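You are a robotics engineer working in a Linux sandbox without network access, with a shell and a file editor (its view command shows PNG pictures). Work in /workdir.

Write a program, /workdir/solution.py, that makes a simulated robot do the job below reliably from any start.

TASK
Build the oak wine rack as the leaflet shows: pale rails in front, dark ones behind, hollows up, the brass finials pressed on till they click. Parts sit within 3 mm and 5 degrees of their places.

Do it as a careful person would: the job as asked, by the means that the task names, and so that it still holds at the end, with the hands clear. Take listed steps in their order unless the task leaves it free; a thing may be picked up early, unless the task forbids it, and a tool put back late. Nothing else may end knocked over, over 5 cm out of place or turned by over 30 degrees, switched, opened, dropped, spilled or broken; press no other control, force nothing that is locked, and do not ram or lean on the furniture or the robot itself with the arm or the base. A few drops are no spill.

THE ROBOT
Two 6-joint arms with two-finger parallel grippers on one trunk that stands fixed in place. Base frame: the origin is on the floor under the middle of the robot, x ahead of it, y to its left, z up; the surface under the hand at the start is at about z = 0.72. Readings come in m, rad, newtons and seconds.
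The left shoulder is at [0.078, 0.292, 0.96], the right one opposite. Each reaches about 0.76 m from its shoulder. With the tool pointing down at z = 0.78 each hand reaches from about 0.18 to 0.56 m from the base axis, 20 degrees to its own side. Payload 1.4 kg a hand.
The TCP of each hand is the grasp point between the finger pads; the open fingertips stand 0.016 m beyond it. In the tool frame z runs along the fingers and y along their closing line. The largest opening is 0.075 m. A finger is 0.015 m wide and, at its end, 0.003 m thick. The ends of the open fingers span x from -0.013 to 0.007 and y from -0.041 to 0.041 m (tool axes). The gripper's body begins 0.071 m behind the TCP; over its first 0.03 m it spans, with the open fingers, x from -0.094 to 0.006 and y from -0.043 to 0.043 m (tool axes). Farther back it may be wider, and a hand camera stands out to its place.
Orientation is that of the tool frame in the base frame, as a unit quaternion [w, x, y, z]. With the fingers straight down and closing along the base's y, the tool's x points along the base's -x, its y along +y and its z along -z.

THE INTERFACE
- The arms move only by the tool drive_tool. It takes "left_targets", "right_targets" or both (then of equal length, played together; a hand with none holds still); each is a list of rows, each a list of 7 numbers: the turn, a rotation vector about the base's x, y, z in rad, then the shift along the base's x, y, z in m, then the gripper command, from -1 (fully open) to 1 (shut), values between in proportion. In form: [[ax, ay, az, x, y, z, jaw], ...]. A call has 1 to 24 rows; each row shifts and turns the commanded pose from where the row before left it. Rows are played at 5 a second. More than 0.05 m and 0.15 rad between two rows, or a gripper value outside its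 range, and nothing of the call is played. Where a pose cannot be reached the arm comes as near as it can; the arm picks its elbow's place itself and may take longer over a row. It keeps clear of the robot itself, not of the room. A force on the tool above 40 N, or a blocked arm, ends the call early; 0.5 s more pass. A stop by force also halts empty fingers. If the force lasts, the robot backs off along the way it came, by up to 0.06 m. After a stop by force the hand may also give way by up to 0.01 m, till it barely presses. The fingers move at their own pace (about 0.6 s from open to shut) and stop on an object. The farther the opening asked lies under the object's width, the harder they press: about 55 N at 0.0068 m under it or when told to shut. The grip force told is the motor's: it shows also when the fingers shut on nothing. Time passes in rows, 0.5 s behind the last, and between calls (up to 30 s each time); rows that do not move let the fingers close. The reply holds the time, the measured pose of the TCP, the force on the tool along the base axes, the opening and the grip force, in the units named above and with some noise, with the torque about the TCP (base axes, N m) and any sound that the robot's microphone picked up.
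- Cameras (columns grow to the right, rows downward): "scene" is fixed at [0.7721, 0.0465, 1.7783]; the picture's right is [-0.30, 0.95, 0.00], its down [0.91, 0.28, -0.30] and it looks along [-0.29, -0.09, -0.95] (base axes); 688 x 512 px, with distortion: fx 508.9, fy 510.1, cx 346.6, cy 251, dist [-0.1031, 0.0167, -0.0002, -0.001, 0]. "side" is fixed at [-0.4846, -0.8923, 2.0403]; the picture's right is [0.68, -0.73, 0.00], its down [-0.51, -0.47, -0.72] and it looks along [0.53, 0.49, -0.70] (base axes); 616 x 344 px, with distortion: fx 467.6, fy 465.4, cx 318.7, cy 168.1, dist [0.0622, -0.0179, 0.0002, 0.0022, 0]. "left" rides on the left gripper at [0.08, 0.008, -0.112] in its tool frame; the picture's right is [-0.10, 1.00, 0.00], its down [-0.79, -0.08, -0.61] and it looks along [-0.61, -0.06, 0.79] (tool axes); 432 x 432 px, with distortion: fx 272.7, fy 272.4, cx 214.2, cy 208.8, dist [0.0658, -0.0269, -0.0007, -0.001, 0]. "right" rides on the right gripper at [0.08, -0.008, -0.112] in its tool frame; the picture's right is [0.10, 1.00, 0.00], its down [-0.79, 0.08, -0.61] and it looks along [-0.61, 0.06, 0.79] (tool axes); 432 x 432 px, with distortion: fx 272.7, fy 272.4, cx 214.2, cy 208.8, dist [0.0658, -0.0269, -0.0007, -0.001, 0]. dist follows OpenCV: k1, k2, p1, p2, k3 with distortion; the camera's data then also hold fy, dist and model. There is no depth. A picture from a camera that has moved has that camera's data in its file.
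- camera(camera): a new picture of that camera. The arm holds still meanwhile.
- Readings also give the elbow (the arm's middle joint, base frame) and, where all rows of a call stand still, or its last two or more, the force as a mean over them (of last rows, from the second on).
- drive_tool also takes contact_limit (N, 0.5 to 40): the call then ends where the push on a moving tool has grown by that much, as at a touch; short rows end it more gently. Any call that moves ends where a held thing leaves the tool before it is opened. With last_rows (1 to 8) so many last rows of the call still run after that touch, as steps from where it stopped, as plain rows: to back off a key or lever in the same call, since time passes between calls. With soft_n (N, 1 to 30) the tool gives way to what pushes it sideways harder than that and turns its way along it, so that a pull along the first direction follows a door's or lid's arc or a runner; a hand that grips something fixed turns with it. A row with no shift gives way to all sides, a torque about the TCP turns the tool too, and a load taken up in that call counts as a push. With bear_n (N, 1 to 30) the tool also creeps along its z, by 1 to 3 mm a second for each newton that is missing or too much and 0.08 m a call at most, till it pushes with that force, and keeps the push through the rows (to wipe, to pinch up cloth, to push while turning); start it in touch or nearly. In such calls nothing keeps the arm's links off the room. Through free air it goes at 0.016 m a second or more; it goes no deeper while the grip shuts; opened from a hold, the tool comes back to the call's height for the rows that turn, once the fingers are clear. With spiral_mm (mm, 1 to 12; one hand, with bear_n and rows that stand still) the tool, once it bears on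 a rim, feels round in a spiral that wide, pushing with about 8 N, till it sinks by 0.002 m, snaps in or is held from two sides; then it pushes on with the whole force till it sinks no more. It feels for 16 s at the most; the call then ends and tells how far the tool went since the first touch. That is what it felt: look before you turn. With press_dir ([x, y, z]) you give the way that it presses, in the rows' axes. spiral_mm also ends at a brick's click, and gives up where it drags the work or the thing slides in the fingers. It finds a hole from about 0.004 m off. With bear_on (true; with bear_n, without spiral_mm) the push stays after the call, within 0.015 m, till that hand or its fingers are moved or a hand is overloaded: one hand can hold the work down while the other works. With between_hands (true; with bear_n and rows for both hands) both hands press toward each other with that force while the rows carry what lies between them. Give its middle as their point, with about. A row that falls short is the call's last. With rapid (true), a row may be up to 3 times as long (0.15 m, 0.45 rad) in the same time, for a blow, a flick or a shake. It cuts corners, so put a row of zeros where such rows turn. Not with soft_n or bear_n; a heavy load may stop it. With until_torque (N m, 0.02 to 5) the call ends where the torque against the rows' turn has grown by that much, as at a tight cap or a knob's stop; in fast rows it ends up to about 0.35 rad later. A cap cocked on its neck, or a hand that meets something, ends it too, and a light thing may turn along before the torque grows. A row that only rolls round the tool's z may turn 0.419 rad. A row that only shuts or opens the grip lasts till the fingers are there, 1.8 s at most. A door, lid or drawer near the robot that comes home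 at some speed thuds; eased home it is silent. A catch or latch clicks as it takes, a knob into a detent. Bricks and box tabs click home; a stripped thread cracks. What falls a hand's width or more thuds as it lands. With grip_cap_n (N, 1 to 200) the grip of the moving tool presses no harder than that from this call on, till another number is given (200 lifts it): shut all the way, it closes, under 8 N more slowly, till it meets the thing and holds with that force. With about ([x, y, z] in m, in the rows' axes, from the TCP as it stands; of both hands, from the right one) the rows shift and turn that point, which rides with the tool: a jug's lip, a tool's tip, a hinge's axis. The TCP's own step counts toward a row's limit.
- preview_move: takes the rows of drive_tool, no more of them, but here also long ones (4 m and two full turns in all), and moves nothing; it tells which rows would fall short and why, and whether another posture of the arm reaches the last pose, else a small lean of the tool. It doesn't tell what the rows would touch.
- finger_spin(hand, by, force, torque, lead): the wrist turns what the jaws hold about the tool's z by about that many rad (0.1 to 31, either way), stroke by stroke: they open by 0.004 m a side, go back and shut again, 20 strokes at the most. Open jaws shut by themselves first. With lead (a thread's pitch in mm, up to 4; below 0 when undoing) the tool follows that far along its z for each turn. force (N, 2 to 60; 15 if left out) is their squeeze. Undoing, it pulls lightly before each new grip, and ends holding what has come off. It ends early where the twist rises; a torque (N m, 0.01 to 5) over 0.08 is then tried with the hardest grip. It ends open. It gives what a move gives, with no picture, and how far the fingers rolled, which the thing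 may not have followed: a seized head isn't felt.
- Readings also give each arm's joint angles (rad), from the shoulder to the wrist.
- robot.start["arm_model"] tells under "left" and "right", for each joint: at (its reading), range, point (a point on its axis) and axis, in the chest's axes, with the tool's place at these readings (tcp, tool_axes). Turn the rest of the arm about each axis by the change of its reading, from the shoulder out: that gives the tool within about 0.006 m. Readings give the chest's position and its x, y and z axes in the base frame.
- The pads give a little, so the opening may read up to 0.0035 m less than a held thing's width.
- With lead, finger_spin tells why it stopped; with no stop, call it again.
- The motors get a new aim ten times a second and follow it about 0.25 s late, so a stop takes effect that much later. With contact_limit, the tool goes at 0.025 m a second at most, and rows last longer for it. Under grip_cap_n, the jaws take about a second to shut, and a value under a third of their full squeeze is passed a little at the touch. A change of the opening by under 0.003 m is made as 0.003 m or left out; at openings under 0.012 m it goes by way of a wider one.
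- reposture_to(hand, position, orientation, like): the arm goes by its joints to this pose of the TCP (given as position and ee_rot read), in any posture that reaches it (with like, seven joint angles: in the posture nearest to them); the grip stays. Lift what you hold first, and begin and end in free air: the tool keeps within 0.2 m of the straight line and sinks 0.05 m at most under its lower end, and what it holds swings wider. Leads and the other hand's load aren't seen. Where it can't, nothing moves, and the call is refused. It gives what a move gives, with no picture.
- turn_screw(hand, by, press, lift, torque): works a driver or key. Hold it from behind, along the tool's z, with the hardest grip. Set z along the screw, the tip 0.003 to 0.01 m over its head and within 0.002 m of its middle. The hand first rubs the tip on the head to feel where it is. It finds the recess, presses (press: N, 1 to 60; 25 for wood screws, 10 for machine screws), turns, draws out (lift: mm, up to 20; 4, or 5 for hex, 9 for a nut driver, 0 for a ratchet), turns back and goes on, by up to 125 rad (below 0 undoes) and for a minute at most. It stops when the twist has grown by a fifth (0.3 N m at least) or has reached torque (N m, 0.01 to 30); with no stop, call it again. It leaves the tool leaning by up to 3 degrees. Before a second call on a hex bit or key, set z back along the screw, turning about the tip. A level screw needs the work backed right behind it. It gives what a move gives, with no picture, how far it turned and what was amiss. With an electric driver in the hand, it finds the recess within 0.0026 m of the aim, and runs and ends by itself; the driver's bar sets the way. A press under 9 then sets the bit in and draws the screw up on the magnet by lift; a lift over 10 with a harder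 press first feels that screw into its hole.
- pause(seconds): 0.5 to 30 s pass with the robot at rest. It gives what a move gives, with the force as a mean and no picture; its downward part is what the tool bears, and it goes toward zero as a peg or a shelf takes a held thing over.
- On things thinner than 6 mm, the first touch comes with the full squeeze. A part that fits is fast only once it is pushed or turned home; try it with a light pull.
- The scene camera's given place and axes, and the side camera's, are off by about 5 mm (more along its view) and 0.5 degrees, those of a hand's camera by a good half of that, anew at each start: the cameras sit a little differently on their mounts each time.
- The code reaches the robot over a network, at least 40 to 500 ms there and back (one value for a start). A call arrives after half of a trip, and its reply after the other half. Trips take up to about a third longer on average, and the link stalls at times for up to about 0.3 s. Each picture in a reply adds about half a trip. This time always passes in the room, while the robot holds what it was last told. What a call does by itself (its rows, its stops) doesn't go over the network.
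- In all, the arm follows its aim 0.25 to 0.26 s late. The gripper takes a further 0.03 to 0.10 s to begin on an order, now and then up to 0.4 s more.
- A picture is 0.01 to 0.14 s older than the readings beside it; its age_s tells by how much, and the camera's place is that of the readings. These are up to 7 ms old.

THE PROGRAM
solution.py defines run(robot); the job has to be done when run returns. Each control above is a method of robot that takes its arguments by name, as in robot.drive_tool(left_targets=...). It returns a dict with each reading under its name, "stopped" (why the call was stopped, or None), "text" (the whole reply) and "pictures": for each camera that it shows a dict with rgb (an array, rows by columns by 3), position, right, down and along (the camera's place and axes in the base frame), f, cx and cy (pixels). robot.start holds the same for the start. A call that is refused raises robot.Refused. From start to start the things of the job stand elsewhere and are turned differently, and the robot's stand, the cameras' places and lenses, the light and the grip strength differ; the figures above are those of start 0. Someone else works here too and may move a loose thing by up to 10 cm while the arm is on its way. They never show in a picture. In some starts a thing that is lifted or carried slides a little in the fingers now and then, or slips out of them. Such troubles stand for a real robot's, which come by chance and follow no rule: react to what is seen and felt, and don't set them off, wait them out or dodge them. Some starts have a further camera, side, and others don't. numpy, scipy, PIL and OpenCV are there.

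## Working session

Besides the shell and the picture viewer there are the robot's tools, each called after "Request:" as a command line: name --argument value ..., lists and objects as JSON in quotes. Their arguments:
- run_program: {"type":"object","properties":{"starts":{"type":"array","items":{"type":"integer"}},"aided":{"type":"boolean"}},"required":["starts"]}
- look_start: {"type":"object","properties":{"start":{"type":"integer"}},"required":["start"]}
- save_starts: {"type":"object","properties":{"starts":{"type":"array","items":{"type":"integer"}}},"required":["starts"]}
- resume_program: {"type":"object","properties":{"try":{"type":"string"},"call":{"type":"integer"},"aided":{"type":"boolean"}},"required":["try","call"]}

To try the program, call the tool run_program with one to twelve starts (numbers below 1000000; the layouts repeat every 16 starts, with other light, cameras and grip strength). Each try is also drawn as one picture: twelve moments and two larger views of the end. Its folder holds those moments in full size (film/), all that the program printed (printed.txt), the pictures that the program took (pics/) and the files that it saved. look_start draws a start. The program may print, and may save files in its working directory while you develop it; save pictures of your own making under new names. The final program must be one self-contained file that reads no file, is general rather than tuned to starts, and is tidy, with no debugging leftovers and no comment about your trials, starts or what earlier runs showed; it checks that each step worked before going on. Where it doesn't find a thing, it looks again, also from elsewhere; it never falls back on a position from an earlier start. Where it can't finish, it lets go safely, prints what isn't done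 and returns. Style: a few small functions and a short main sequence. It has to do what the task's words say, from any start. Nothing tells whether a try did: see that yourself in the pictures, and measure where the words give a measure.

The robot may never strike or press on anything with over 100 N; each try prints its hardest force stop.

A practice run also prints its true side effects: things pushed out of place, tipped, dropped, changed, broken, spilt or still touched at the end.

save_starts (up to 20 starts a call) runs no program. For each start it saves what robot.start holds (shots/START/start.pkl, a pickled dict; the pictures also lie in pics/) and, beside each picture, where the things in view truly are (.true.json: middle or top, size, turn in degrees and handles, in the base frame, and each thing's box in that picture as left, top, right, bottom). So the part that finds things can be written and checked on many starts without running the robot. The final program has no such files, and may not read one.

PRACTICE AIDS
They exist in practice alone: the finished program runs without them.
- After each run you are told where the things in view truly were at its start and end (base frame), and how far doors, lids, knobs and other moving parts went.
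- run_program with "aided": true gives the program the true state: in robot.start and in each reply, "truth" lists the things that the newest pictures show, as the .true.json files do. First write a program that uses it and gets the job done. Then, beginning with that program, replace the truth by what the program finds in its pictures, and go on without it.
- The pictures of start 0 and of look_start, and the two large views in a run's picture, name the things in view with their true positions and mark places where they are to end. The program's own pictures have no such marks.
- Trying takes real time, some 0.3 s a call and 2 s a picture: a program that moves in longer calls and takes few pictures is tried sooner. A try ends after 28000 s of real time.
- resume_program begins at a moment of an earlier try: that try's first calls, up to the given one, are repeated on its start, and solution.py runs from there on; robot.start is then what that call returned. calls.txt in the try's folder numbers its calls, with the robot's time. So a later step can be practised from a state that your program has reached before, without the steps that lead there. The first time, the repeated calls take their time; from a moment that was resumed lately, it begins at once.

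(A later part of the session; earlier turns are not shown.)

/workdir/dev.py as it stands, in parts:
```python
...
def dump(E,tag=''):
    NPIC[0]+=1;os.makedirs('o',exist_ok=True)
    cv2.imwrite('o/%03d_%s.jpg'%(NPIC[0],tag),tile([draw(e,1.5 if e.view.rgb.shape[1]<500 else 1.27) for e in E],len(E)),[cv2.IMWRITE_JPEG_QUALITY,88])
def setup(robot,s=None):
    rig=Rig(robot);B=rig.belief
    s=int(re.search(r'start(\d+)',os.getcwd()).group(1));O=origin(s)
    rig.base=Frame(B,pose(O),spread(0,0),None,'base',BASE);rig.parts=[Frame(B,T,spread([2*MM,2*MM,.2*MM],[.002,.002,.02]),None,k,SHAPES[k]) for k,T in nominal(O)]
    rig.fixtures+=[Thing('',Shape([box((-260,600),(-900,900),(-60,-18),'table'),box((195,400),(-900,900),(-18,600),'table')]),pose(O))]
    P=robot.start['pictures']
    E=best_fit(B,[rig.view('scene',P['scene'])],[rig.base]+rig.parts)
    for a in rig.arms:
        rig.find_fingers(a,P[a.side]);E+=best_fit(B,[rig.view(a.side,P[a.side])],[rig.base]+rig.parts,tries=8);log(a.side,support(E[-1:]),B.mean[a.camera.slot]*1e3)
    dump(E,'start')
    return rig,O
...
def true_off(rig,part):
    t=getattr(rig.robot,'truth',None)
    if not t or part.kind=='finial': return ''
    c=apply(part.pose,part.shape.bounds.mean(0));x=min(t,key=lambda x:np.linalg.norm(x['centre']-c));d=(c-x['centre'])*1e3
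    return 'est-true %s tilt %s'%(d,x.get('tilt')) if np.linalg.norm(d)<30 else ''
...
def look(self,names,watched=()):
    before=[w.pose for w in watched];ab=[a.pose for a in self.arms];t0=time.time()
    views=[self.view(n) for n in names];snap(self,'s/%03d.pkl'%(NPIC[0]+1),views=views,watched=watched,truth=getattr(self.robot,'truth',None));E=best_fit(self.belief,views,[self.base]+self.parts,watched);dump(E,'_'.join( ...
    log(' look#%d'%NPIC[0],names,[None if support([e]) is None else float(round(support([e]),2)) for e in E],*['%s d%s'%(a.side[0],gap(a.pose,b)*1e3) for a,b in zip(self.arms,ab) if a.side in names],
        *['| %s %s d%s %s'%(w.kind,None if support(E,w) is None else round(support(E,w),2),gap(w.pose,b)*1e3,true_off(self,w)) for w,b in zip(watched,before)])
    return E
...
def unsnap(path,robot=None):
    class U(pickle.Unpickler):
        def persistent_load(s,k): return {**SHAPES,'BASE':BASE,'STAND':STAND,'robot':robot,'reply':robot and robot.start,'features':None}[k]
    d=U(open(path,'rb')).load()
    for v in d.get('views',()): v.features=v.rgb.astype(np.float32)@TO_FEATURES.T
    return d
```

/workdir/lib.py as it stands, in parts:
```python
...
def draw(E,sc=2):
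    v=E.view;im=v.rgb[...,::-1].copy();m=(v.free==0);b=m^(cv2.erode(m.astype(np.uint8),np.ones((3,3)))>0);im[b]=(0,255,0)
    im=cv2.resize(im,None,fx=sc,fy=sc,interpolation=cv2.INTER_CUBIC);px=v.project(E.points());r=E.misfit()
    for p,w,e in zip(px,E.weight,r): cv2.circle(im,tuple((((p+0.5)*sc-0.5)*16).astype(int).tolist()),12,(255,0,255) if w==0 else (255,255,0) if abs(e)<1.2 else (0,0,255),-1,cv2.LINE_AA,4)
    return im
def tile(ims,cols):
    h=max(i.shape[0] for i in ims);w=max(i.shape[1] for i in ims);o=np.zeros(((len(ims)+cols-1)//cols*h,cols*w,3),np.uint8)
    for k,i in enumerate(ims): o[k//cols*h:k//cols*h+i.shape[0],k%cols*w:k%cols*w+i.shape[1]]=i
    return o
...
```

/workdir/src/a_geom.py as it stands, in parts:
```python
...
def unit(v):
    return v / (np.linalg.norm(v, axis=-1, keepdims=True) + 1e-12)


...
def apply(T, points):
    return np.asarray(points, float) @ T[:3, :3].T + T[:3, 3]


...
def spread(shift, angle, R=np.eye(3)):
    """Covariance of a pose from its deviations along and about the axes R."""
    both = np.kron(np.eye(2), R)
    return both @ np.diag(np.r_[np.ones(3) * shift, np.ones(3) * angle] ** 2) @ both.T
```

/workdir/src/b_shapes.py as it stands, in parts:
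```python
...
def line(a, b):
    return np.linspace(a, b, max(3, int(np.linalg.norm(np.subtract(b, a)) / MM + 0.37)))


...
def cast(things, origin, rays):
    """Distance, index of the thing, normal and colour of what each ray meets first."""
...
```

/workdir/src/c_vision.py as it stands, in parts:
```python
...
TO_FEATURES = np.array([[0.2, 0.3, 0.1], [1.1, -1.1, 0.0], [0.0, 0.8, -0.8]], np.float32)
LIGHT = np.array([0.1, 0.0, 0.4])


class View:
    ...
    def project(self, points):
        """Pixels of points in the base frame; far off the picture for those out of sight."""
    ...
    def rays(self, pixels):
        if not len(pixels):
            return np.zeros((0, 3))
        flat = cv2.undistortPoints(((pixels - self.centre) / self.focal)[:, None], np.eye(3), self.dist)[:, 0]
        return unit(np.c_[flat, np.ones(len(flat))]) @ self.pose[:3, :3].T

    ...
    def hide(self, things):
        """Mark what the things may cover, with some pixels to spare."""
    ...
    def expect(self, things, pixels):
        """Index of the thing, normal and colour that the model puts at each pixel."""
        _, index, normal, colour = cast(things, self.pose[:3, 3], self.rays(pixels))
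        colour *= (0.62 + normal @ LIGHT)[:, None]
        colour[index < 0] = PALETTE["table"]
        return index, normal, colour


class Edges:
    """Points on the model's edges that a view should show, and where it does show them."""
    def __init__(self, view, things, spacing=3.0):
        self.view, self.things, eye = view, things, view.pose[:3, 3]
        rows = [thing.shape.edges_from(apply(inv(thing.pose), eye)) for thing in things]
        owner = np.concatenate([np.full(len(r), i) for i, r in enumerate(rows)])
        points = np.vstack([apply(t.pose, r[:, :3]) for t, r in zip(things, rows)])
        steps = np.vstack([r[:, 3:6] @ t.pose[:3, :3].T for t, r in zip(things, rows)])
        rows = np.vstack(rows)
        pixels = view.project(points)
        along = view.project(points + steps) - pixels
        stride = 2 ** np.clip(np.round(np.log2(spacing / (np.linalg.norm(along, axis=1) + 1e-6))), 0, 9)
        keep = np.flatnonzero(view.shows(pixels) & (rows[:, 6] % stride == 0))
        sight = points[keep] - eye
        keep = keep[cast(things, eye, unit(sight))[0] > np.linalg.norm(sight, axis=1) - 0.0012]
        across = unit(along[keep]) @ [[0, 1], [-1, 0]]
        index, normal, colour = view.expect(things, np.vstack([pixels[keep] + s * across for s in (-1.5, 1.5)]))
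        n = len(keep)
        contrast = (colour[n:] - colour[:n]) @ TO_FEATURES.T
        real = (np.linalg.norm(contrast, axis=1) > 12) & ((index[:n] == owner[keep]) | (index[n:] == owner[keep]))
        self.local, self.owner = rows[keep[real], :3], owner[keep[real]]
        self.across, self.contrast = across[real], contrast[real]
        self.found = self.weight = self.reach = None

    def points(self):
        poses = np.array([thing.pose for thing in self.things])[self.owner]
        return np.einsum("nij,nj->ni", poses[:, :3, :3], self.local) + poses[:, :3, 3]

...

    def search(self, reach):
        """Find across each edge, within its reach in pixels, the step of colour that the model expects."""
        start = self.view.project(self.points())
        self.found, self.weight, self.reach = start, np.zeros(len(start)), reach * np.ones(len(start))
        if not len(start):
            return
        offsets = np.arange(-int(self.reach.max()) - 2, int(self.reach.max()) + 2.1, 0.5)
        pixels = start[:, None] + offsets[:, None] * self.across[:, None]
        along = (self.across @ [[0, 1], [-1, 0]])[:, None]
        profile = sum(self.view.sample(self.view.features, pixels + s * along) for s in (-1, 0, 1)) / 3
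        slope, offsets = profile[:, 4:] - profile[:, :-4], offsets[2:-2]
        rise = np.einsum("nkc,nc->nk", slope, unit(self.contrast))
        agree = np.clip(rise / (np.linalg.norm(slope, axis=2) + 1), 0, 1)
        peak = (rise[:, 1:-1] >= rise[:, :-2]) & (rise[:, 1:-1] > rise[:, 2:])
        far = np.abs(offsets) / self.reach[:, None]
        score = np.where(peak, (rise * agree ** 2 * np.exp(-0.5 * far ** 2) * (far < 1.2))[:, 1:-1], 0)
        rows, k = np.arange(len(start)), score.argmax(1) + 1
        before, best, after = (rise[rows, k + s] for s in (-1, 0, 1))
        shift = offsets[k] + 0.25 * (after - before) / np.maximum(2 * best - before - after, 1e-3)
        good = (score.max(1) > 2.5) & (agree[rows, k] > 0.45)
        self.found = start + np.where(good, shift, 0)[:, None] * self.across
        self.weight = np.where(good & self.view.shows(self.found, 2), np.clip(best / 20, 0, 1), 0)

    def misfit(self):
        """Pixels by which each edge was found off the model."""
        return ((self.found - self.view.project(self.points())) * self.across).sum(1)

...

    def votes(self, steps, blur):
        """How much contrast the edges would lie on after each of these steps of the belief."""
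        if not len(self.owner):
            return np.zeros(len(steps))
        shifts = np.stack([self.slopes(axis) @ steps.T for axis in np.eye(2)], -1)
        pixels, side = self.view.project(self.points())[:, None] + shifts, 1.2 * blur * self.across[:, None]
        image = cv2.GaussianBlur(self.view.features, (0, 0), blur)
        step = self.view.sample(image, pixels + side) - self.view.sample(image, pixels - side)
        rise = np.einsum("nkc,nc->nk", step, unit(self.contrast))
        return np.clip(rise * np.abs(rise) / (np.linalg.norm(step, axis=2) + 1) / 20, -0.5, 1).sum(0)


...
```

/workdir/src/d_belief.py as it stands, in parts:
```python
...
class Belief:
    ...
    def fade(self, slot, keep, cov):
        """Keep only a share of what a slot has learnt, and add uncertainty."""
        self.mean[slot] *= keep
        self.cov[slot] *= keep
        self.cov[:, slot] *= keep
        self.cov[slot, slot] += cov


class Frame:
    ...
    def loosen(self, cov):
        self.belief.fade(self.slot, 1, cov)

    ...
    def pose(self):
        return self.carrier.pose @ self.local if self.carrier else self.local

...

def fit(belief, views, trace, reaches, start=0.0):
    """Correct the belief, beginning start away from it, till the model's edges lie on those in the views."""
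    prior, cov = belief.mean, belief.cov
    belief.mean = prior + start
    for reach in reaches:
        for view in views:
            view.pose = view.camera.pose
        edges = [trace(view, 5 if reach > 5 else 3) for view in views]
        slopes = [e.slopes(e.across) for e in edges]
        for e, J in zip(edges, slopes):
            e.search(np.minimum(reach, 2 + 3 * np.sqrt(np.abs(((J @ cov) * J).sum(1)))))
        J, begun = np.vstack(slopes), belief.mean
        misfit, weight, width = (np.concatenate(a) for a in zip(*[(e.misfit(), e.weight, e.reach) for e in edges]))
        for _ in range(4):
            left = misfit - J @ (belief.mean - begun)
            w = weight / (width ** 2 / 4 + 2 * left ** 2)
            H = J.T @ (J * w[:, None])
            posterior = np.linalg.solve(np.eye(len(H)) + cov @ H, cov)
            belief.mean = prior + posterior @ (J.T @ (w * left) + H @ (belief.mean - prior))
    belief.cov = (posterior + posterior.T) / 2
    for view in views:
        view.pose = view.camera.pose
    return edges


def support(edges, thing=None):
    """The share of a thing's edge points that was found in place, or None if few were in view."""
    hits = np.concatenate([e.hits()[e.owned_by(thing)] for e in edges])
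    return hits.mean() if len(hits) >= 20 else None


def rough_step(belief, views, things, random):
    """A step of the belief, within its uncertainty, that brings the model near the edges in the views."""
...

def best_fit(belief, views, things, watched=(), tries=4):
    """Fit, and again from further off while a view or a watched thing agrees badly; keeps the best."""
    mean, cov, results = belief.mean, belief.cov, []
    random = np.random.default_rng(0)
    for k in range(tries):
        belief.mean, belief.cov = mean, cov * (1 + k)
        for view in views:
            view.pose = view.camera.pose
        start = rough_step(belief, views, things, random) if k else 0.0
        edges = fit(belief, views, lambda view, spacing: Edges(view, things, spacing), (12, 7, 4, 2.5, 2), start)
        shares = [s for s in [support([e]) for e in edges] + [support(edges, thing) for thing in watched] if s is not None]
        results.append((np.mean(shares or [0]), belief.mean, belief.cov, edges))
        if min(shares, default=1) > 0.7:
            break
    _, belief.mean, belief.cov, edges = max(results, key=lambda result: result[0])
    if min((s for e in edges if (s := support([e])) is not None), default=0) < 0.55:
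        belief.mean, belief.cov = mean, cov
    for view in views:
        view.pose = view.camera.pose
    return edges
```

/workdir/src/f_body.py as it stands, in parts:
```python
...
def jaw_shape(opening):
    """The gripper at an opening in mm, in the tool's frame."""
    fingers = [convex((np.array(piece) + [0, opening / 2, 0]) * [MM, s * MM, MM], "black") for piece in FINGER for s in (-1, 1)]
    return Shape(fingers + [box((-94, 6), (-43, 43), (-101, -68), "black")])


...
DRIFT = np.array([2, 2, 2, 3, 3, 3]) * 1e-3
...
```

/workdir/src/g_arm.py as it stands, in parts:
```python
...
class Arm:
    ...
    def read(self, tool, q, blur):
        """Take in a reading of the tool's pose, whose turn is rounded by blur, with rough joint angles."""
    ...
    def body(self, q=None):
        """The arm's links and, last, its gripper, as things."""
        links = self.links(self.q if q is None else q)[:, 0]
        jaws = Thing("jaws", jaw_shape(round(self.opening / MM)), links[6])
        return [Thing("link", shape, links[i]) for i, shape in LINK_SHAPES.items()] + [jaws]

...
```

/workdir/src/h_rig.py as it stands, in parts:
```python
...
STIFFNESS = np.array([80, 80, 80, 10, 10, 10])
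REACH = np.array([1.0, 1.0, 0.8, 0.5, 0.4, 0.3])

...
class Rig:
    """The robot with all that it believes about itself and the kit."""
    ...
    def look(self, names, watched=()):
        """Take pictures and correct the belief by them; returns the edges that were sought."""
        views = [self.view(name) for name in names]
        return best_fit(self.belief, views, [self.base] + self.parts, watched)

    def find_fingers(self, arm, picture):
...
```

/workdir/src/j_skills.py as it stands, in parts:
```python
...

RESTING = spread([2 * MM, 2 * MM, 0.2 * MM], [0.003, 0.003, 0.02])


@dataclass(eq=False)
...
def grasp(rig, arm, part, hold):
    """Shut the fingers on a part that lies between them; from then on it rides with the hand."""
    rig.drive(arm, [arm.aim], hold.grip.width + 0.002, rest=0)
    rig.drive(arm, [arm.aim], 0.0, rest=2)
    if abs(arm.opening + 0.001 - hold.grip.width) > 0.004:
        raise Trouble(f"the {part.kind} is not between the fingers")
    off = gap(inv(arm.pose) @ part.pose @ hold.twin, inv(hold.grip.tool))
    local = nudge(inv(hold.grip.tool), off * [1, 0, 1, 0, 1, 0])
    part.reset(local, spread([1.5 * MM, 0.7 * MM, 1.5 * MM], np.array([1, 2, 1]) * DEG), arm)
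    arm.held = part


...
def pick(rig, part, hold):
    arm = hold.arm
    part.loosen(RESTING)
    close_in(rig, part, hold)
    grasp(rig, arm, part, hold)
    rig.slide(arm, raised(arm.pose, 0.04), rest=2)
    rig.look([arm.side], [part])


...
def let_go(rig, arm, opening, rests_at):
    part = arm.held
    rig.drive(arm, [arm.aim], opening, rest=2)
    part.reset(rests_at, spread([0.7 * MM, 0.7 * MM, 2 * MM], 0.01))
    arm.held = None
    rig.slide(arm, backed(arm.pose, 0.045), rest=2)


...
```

View /workdir/v/a.png

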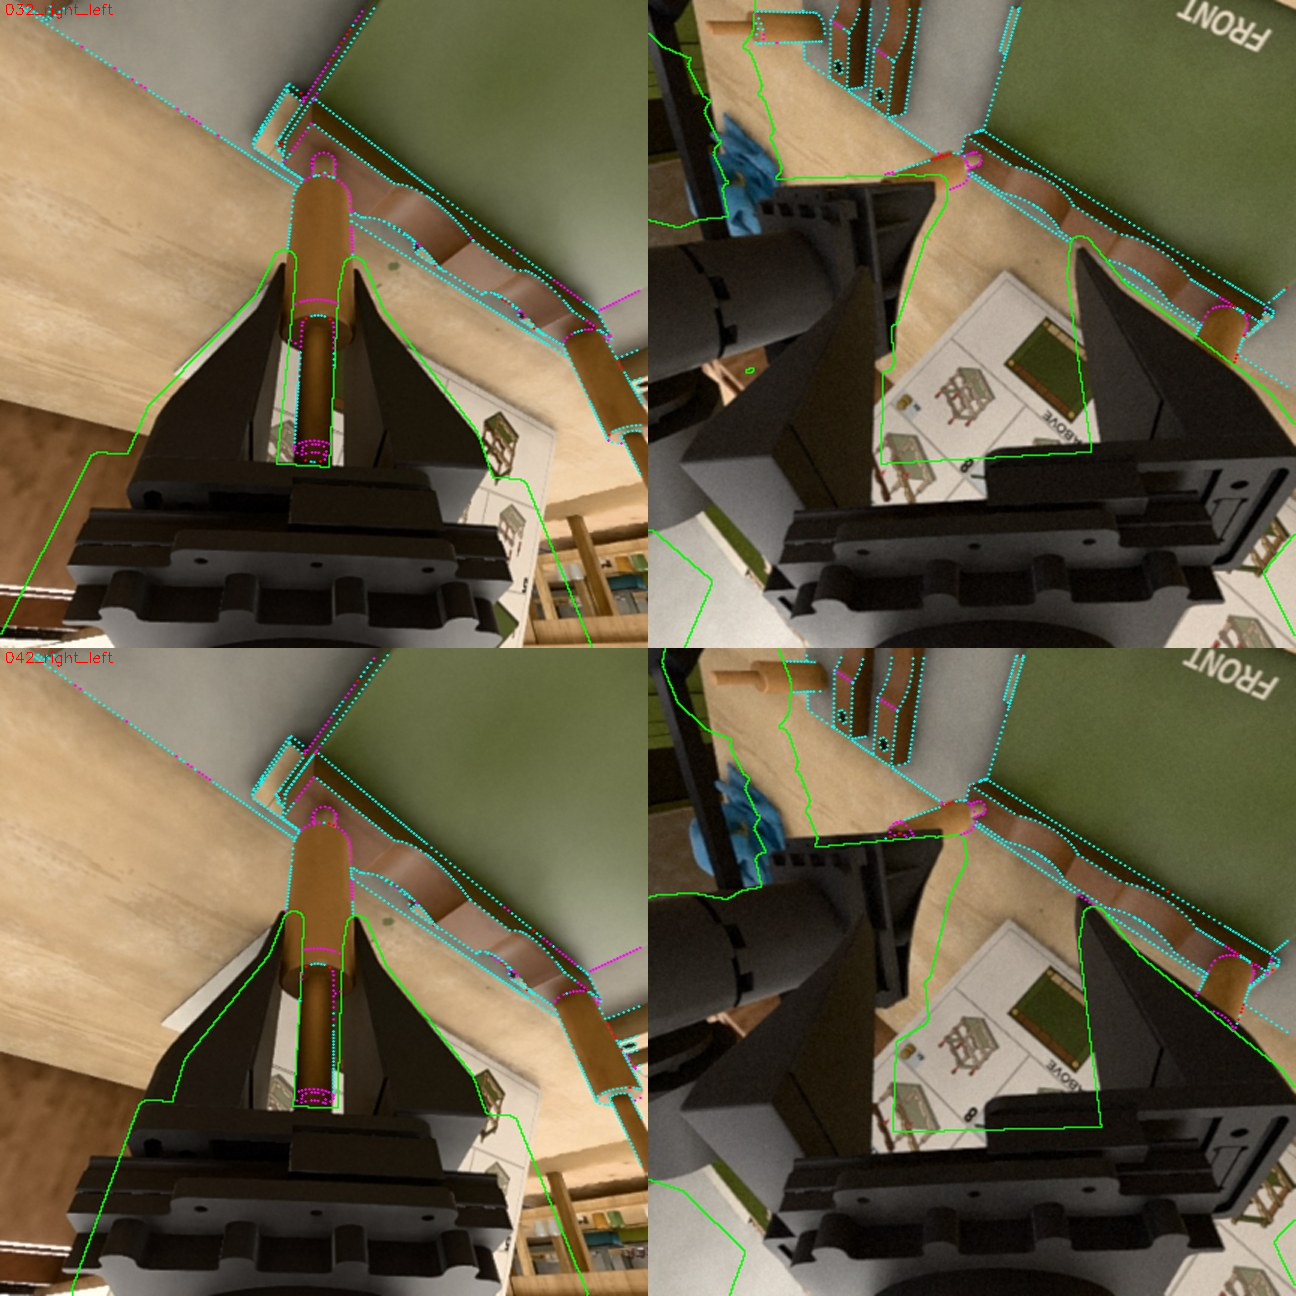

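View /workdir/v/b.png

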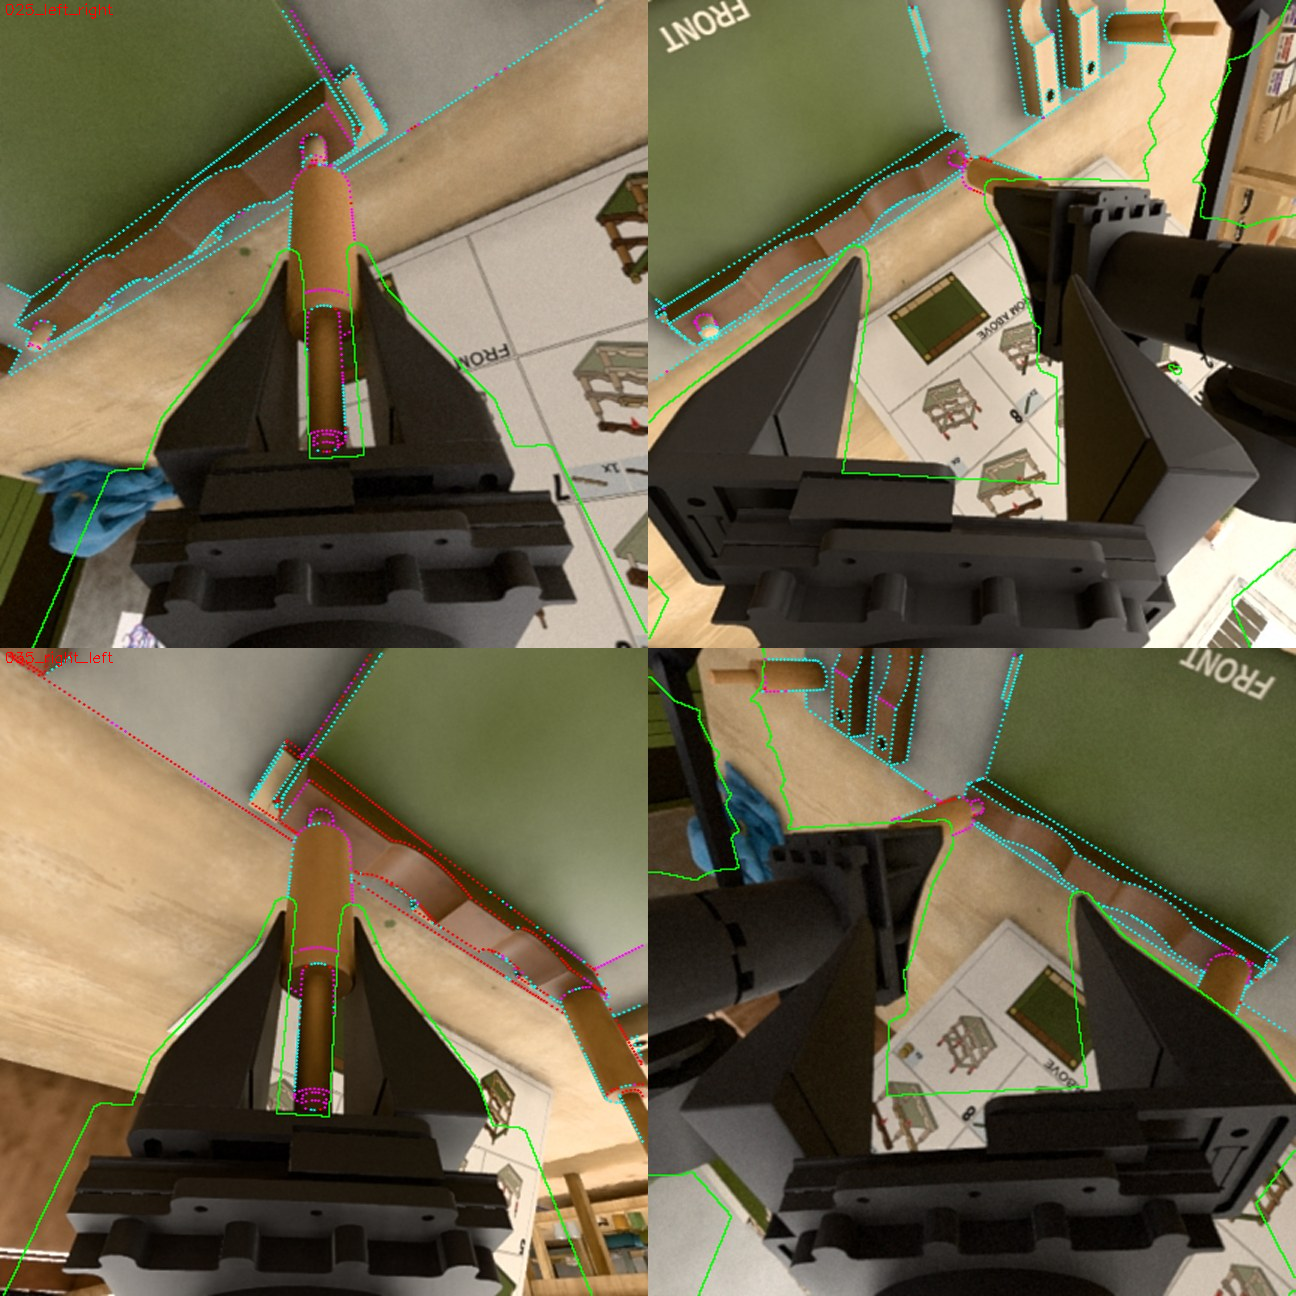

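```bash
cd /workdir && cat > t11.py <<'E'
import sys;from dev import *
def zoom(v,things,c,r=60,sc=7,over=True):
    e=Edges(v,things,3);e.search(2.5)
    p=v.project(c[None])[0].round().astype(int);x0,y0=max(p[0]-r//2,0),max(p[1]-r*3//2,0)
    im=v.rgb[...,::-1];im=np.clip((im/255.)**0.7*255,0,255).astype(np.uint8)
    im=cv2.resize(im[y0:y0+3*r,x0:x0+r],None,fx=sc,fy=sc,interpolation=cv2.INTER_CUBIC)
    for q,f,w in zip(v.project(e.points()),e.found,e.weight):
        P=lambda q:tuple((((q-[x0,y0]+0.5)*sc-0.5)*16).astype(int).tolist())
        cv2.circle(im,P(q),20,(255,255,0),-1,cv2.LINE_AA,4)
        if w>0:cv2.circle(im,P(f),20,(0,0,255),-1,cv2.LINE_AA,4)
    return im
ims=[]
for n in sys.argv[2:]:
    d=unsnap(sys.argv[1]+'/s/%03d.pkl'%int(n));rig=d['rig'];w=d['watched'][0];v=d['views'][0]
    ims.append(zoom(v,[rig.base]+rig.parts,apply(w.pose,Z*0.035),76,5))
cv2.imwrite('v/a.png',tile(ims,len(ims)))
E
OMP_NUM_THREADS=1 python3 t11.py runs/009_start14 22 23 29 30
```

```text
(no output)
```

View /workdir/v/a.png

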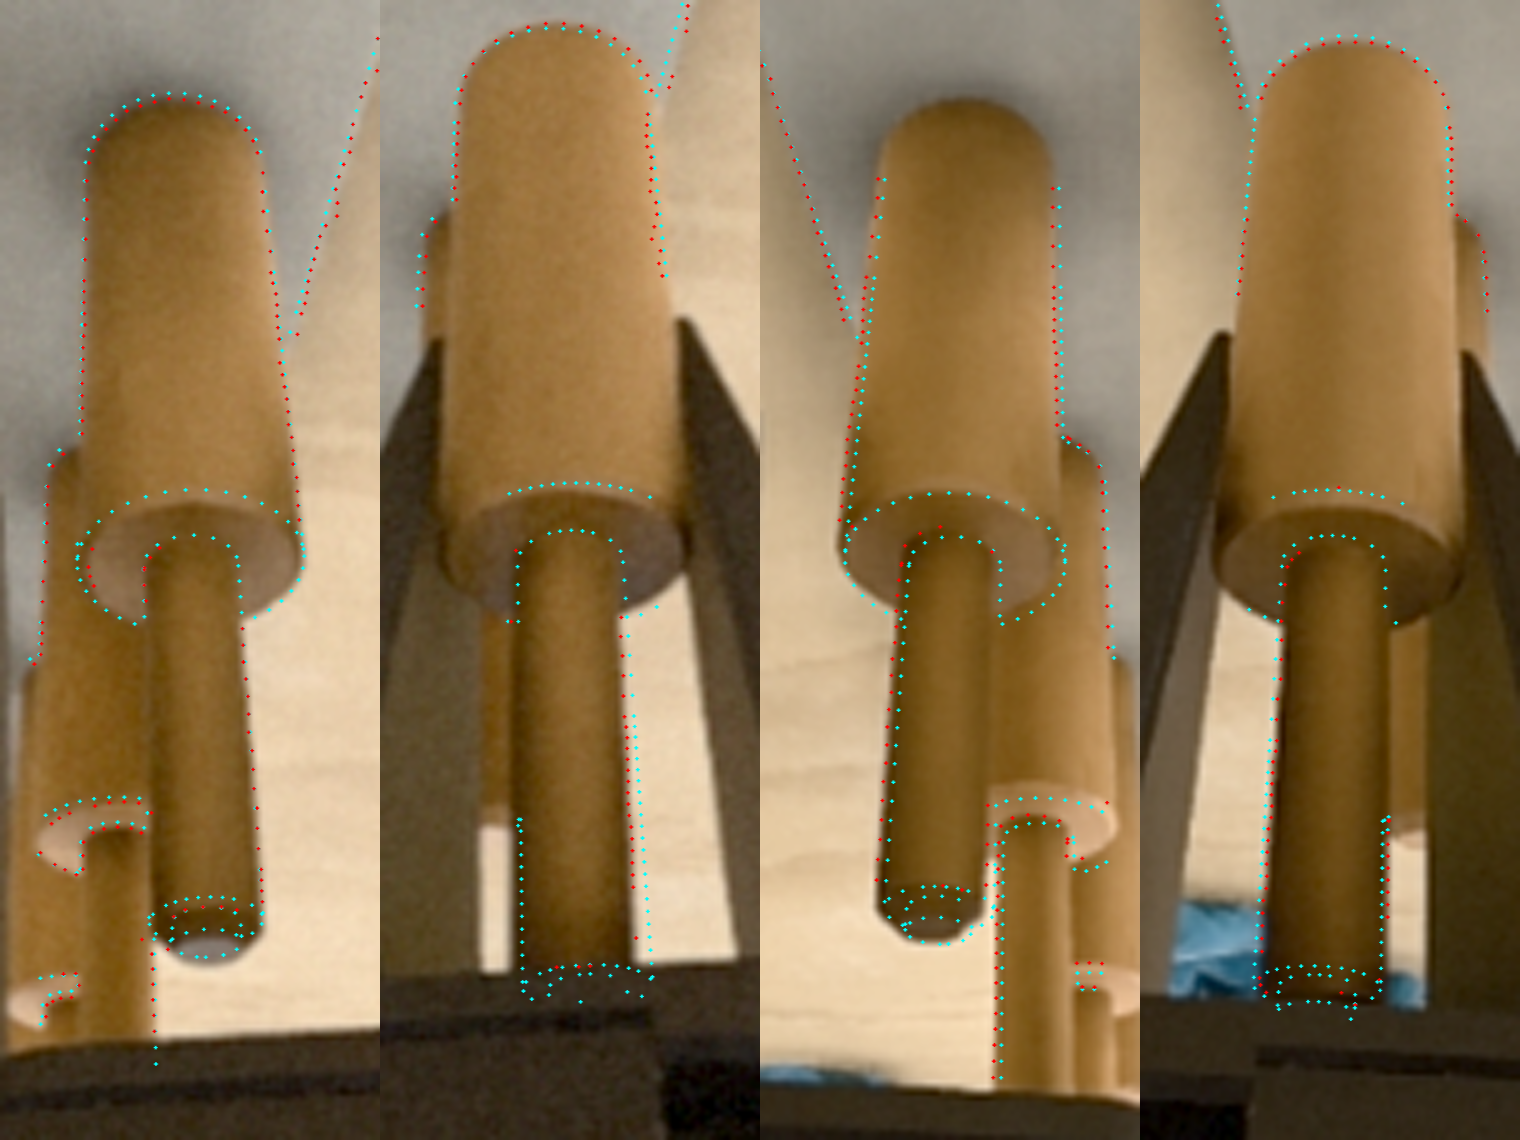

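```bash
cd /workdir && python3 - <<'E'
import re
p='src/c_vision.py';s=open(p).read()
s=s.replace('''        """Index of the thing, normal and colour that the model puts at each pixel."""
        _, index, normal, colour = cast(things, self.pose[:3, 3], self.rays(pixels))
        colour *= (0.62 + normal @ LIGHT)[:, None]
        colour[index < 0] = PALETTE["table"]
        return index, normal, colour
''','''        """Index of the thing, normal and colour that the model puts at each pixel."""
        _, index, normal, colour = cast(things, self.pose[:3, 3], self.rays(pixels))
        colour[index < 0], normal[index < 0] = PALETTE["table"], Z
        return index, normal, colour
''')
s=s.replace('''        index, normal, colour = view.expect(things, np.vstack([pixels[keep] + s * across for s in (-1.5, 1.5)]))
        n = len(keep)
        contrast = (colour[n:] - colour[:n]) @ TO_FEATURES.T
        real = (np.linalg.norm(contrast, axis=1) > 12) & ((index[:n] == owner[keep]) | (index[n:] == owner[keep]))
        self.local, self.owner = rows[keep[real], :3], owner[keep[real]]
        self.across, self.contrast = across[real], contrast[real]
''','''        sides = view.expect(things, np.vstack([pixels[keep] + s * across for s in (-1.5, 1.5)]))
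        index, normal, colour = (np.stack(np.split(a, 2)) for a in sides)
        own, lit = (index == owner[keep]) * 1.0, colour * (0.62 + normal @ LIGHT)[..., None]
        shading = (colour[0] == colour[1]).all(1)
        real = own.any(0) & ~(shading & ((normal[0] * normal[1]).sum(1) > 0.75))
        self.local, self.owner, self.across = rows[keep[real], :3], owner[keep[real]], across[real]
        self.contrast = np.where(shading[:, None], colour[0], lit[1] - lit[0])[real] @ TO_FEATURES.T
        self.shading, self.outward = shading[real], (own[0] - own[1])[real]
''')
s=s.replace('''        rise = np.einsum("nkc,nc->nk", slope, unit(self.contrast))
        agree''','''        rise = self.rise(slope)
        agree''')
s=s.replace('''        rise = np.einsum("nkc,nc->nk", step, unit(self.contrast))
        return''','''        rise = self.rise(step)
        return''')
s=s.replace('''    def search(self, reach):''','''    def rise(self, steps):
        """How much of each step of colour is of the expected kind; mere shading may step either way."""
        rise = np.einsum("nkc,nc->nk", steps, unit(self.contrast))
        return np.where(self.shading[:, None], 0.7 * np.abs(rise), rise)

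    def search(self, reach):''')
s=s.replace('''        agree = np.clip(rise / (np.linalg.norm(slope, axis=2) + 1), 0, 1)''','''        agree = np.clip(rise / (np.linalg.norm(slope, axis=2) + 1), 0, 1)''')
s=s.replace('''    def votes(self, steps, blur):''','''    def evidence(self, J, left):
        """The normal equations of what is left of the misfit; each thing may seem a bit shifted or swollen."""
        w = self.weight / (self.reach ** 2 / 4 + 2 * left ** 2)
        A = np.c_[J, left]
        total = (A.T * w) @ A
        for own in self.owner == np.unique(self.owner)[:, None]:
            N = np.c_[self.across, self.outward][own]
            B = (N.T * w[own]) @ A[own]
            total -= B.T @ np.linalg.solve((N.T * w[own]) @ N + np.diag(SEEMING ** -2), B)
        return total

    def votes(self, steps, blur):''')
s=s.replace('''LIGHT = np.array([0.1, 0.0, 0.4])
''','''LIGHT = np.array([0.1, 0.0, 0.4])
SEEMING = np.array([0.2, 0.2, 0.4])
''')
s+='''        self.shading, self.outward = np.zeros(len(rows), bool), np.zeros(len(rows))
'''
open(p,'w').write(s)
p='src/d_belief.py';s=open(p).read()
a=s.index('def fit(');b=s.index('def support(')
s=s[:a]+'''def fit(belief, views, trace, reaches, start=0.0):
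    """Correct the belief, beginning start away from it, till the model's edges lie on those in the views."""
    prior, cov = belief.mean, belief.cov
    belief.mean = prior + start
    for reach in reaches:
        for view in views:
            view.pose = view.camera.pose
        edges = [trace(view, 5 if reach > 5 else 3) for view in views]
        slopes = [e.slopes(e.across) for e in edges]
        for e, J in zip(edges, slopes):
            e.search(np.minimum(reach, 2 + 3 * np.sqrt(np.abs(((J @ cov) * J).sum(1)))))
        misfits, begun = [e.misfit() for e in edges], belief.mean
        for _ in range(4):
            total = sum(e.evidence(J, misfit - J @ (belief.mean - begun)) for e, J, misfit in zip(edges, slopes, misfits))
            H, pull = total[:-1, :-1], total[:-1, -1]
            posterior = np.linalg.solve(np.eye(len(H)) + cov @ H, cov)
            belief.mean = prior + posterior @ (pull + H @ (belief.mean - prior))
    belief.cov = (posterior + posterior.T) / 2
    for view in views:
        view.pose = view.camera.pose
    return edges


'''+s[b:]
open(p,'w').write(s)
E
cat > t12.py <<'E'
import sys;from dev import *
# where is the gripper body's front edge in own camera
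d=unsnap('runs/009_start14/s/023.pkl');rig=d['rig'];v=d['views'][0];a=rig.arms[0]
im=cv2.resize(np.clip((v.rgb[...,::-1]/255.)**0.5*255,0,255).astype(np.uint8),None,fx=2.5,fy=2.5)
for x,z,c in[(6,-68,(0,0,255)),(6,-62,(0,255,0)),(12,-68,(255,0,0))]:
    for q in v.project(apply(a.pose,line(np.array([x,-43,z])*MM,np.array([x,43,z])*MM)[::3])): cv2.circle(im,tuple((q*2.5).astype(int).tolist()),2,c,-1)
cv2.imwrite('v/a.png',im[500:])
E
OMP_NUM_THREADS=1 python3 t12.py
```

```text
(no output)
```

View /workdir/v/a.png

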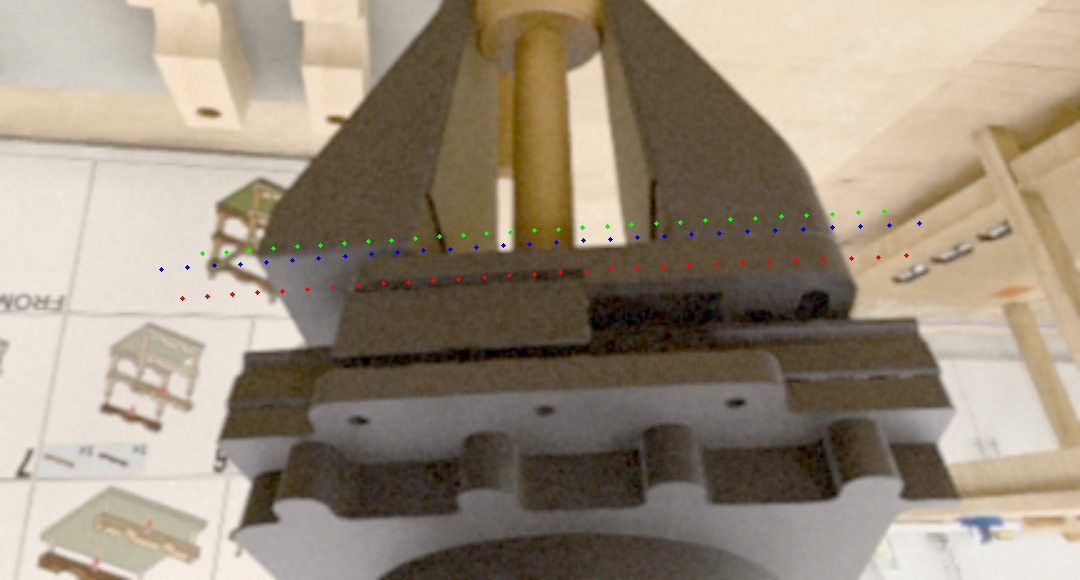

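```bash
cd /workdir && python3 - <<'E'
p='src/f_body.py';s=open(p).read()
s=s.replace('(-101, -68)','(-101, -63)')
open(p,'w').write(s)
p='src/d_belief.py';s=open(p).read()
a=s.index('def best_fit(')
s=s[:a]+'''def best_fit(belief, views, things, watched=(), doubts=(), tries=4):
    """Fit, and again with growing doubts about some slots while a view or a watched thing agrees badly."""
    mean, cov, results = belief.mean, belief.cov, []
    random = np.random.default_rng(0)
    for k in range(tries):
        belief.mean, belief.cov = mean.copy(), cov.copy()
        for slot, doubt in doubts:
            belief.fade(slot, 1, k ** 2 * doubt)
        for view in views:
            view.pose = view.camera.pose
        start = rough_step(belief, views, things, random) if k else 0.0
        edges = fit(belief, views, lambda view, spacing: Edges(view, things, spacing), (12, 7, 4, 2.5, 2), start)
        shares = [s for s in [support([e]) for e in edges] + [support(edges, thing) for thing in watched] if s is not None]
        results.append((np.mean(shares or [0]) - 0.015 * k, belief.mean, belief.cov, edges))
        if min(shares, default=1) > 0.65:
            break
    _, belief.mean, belief.cov, edges = max(results, key=lambda result: result[0])
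    if min((s for e in edges if (s := support([e])) is not None), default=0) < 0.55:
        belief.mean, belief.cov = mean, cov
    for view in views:
        view.pose = view.camera.pose
    return edges
'''
open(p,'w').write(s)
p='src/h_rig.py';s=open(p).read()
s=s.replace('''        views = [self.view(name) for name in names]
        return best_fit(self.belief, views, [self.base] + self.parts, watched)
''','''        return self.study([self.view(name) for name in names], watched)

    def study(self, views, watched=()):
        for part in watched:
            part.loosen(CREEPING if part.carrier else RESTING / 100)
        doubts = [(arm.drift, np.diag(DRIFT ** 2)) for arm in self.arms if any(view.camera is arm.camera for view in views)]
        doubts += [(part.slot, SLIPPING if part.carrier else RESTING) for part in watched]
        return best_fit(self.belief, views, [self.base] + self.parts, watched, doubts)
''')
s=s.replace('''REACH = np.array''','''RESTING = spread([2 * MM, 2 * MM, 0], [0, 0, 0.02])
CREEPING = spread([0.2 * MM, 0.1 * MM, 0.2 * MM], np.array([0.1, 0.3, 0.1]) * DEG)
SLIPPING = spread([2 * MM, 0.2 * MM, 2 * MM], np.array([0.5, 3, 0.5]) * DEG)
REACH = np.array''')
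open(p,'w').write(s)
p='src/j_skills.py';s=open(p).read()
s=s.replace('''RESTING = spread([2 * MM, 2 * MM, 0.2 * MM], [0.003, 0.003, 0.02])

''','')
s=s.replace("spread([1.5 * MM, 0.7 * MM, 1.5 * MM], np.array([1, 2, 1]) * DEG), arm)","spread([0.8 * MM, 0.4 * MM, 0.8 * MM], np.array([0.6, 1, 0.6]) * DEG), arm)")
s=s.replace("spread([0.7 * MM, 0.7 * MM, 2 * MM], 0.01))","spread([0.5 * MM, 0.5 * MM, 0.5 * MM], 0.004))")
s=s.replace("    part.loosen(RESTING)\n","    part.loosen(RESTING / 10)\n")
open(p,'w').write(s)
p='dev.py';s=open(p).read()
s=s.replace("E=best_fit(self.belief,views,[self.base]+self.parts,watched);dump","E=self.study(views,watched);dump")
s=s.replace("spread([2*MM,2*MM,.2*MM],[.002,.002,.02])","spread([.5*MM,.5*MM,.2*MM],[.002,.002,.01])")
s+='''
_drive=Rig.drive
DRIVES=[]
def drive(self,arm,aims,*a,**k):
    q,aim=arm.q.copy(),arm.aim.copy()
    try: _drive(self,arm,aims,*a,**k)
    finally:
        with open('drives.pkl','ab') as f: pickle.dump(dict(side=arm.side,q0=q,aim0=aim,aims=np.array(aims),q=arm.q.copy(),aim=arm.aim.copy(),who=sys._getframe(2).f_code.co_name+'/'+sys._getframe(3).f_code.co_name+'/'+sys._getframe(4).f_code.co_name,held=arm.held and arm.held.kind,F=self.reply[arm.side+'_contact_force'],T=self.reply[arm.side+'_ft_torque'],n=self.robot.n),f)
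Rig.drive=drive
'''
open(p,'w').write(s)
E
cat > t13.py <<'E'
import sys;from dev import *
# refit snapshots offline
ims=[]
for n in sys.argv[2:]:
    d=unsnap(sys.argv[1]+'/s/%03d.pkl'%int(n));rig=d['rig'];W=d['watched'];V=d['views']
    class R: truth=d['truth']
    rig.robot=R
    for v in V:
        v.free[:]=1;v.pose=v.camera.pose;v.hide([t for a in rig.arms for t in a.body()[-1 if v.camera is a.camera else 0:]])
    b=[w.pose for w in W];s0=[true_off(rig,w) for w in W];t0=time.time();E=rig.study(V,W)
    print(n,[round(support([e]) or -1,2) for e in E],*['%s %.2f d%s %s (was %s)'%(w.kind,support(E,w) or -1,gap(w.pose,p)*1e3,true_off(rig,w),s) for w,p,s in zip(W,b,s0)],'%.1fs'%(time.time()-t0))
    ims+=[draw(e,1.5 if e.view.rgb.shape[1]<500 else 0.94) for e in E]
cv2.imwrite('v/a.png',tile(ims[:6],min(3,len(ims))))
E
OMP_NUM_THREADS=1 python3 t13.py runs/009_start14 21 22 23 28 29 30 7 16
```

```text
21 [np.float64(0.79)] post 0.59 d[ 0.08 -0.29 -0.04 -1.28 -1.   -0.04] est-true [ 0.13 -0.03 -0.08] tilt 0 (was est-true [ 0.07  0.23 -0.03] tilt 0) 1.5s
22 [np.float64(0.79)] post 0.57 d[ 0.04  0.04  0.14 -1.68  3.23  0.68] est-true [ 0.77  0.11 -0.33] tilt 0 (was est-true [ 0.67  0.04 -0.48] tilt 0) 1.5s
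23 [np.float64(0.83)] post 0.71 d[ 0.42 -0.68  0.15  7.83 25.67 -2.18] est-true [ 1.73  0.4  -0.54] tilt 1 (was est-true [ 0.77  1.25 -0.68] tilt 1) 0.3s
28 [np.float64(0.8)] post 0.50 d[  0.11  -0.63  -0.94  -9.74 -18.49  -2.93] est-true [-0.53  1.21 -0.94] tilt 0 (was est-true [-0.25  1.63  0.01] tilt 0) 1.6s
29 [np.float64(0.78)] post 0.50 d[  0.93  -0.19   0.38   0.37   0.46 -23.  ] est-true [ 1.41  0.58 -1.35] tilt 0 (was est-true [ 0.47  0.79 -1.73] tilt 0) 1.5s
30 [np.float64(0.83)] post 0.77 d[ 0.12  0.18  0.95 -0.52  6.19 -0.88] est-true [ 1.28  0.96 -1.21] tilt 0 (was est-true [ 1.02  0.76 -2.15] tilt 0) 0.3s
7 [np.float64(0.83), np.float64(0.78), np.float64(0.86)] dark rail 0.75 d[ 0.07 -2.29  1.34 -5.8   1.11  0.36] est-true [ 0.45 -0.37  0.17] tilt 1 (was est-true [ 0.38  1.91 -1.18] tilt 1) 0.9s
16 [np.float64(0.79), np.float64(0.85), np.float64(0.87)] pale rail 0.80 d[-0.74  0.25 -0.57 -1.21  1.65  0.62] est-true [-0.51  0.41  0.45] tilt 1 (was est-true [0.23 0.15 1.03] tilt 1) 1.1s
```

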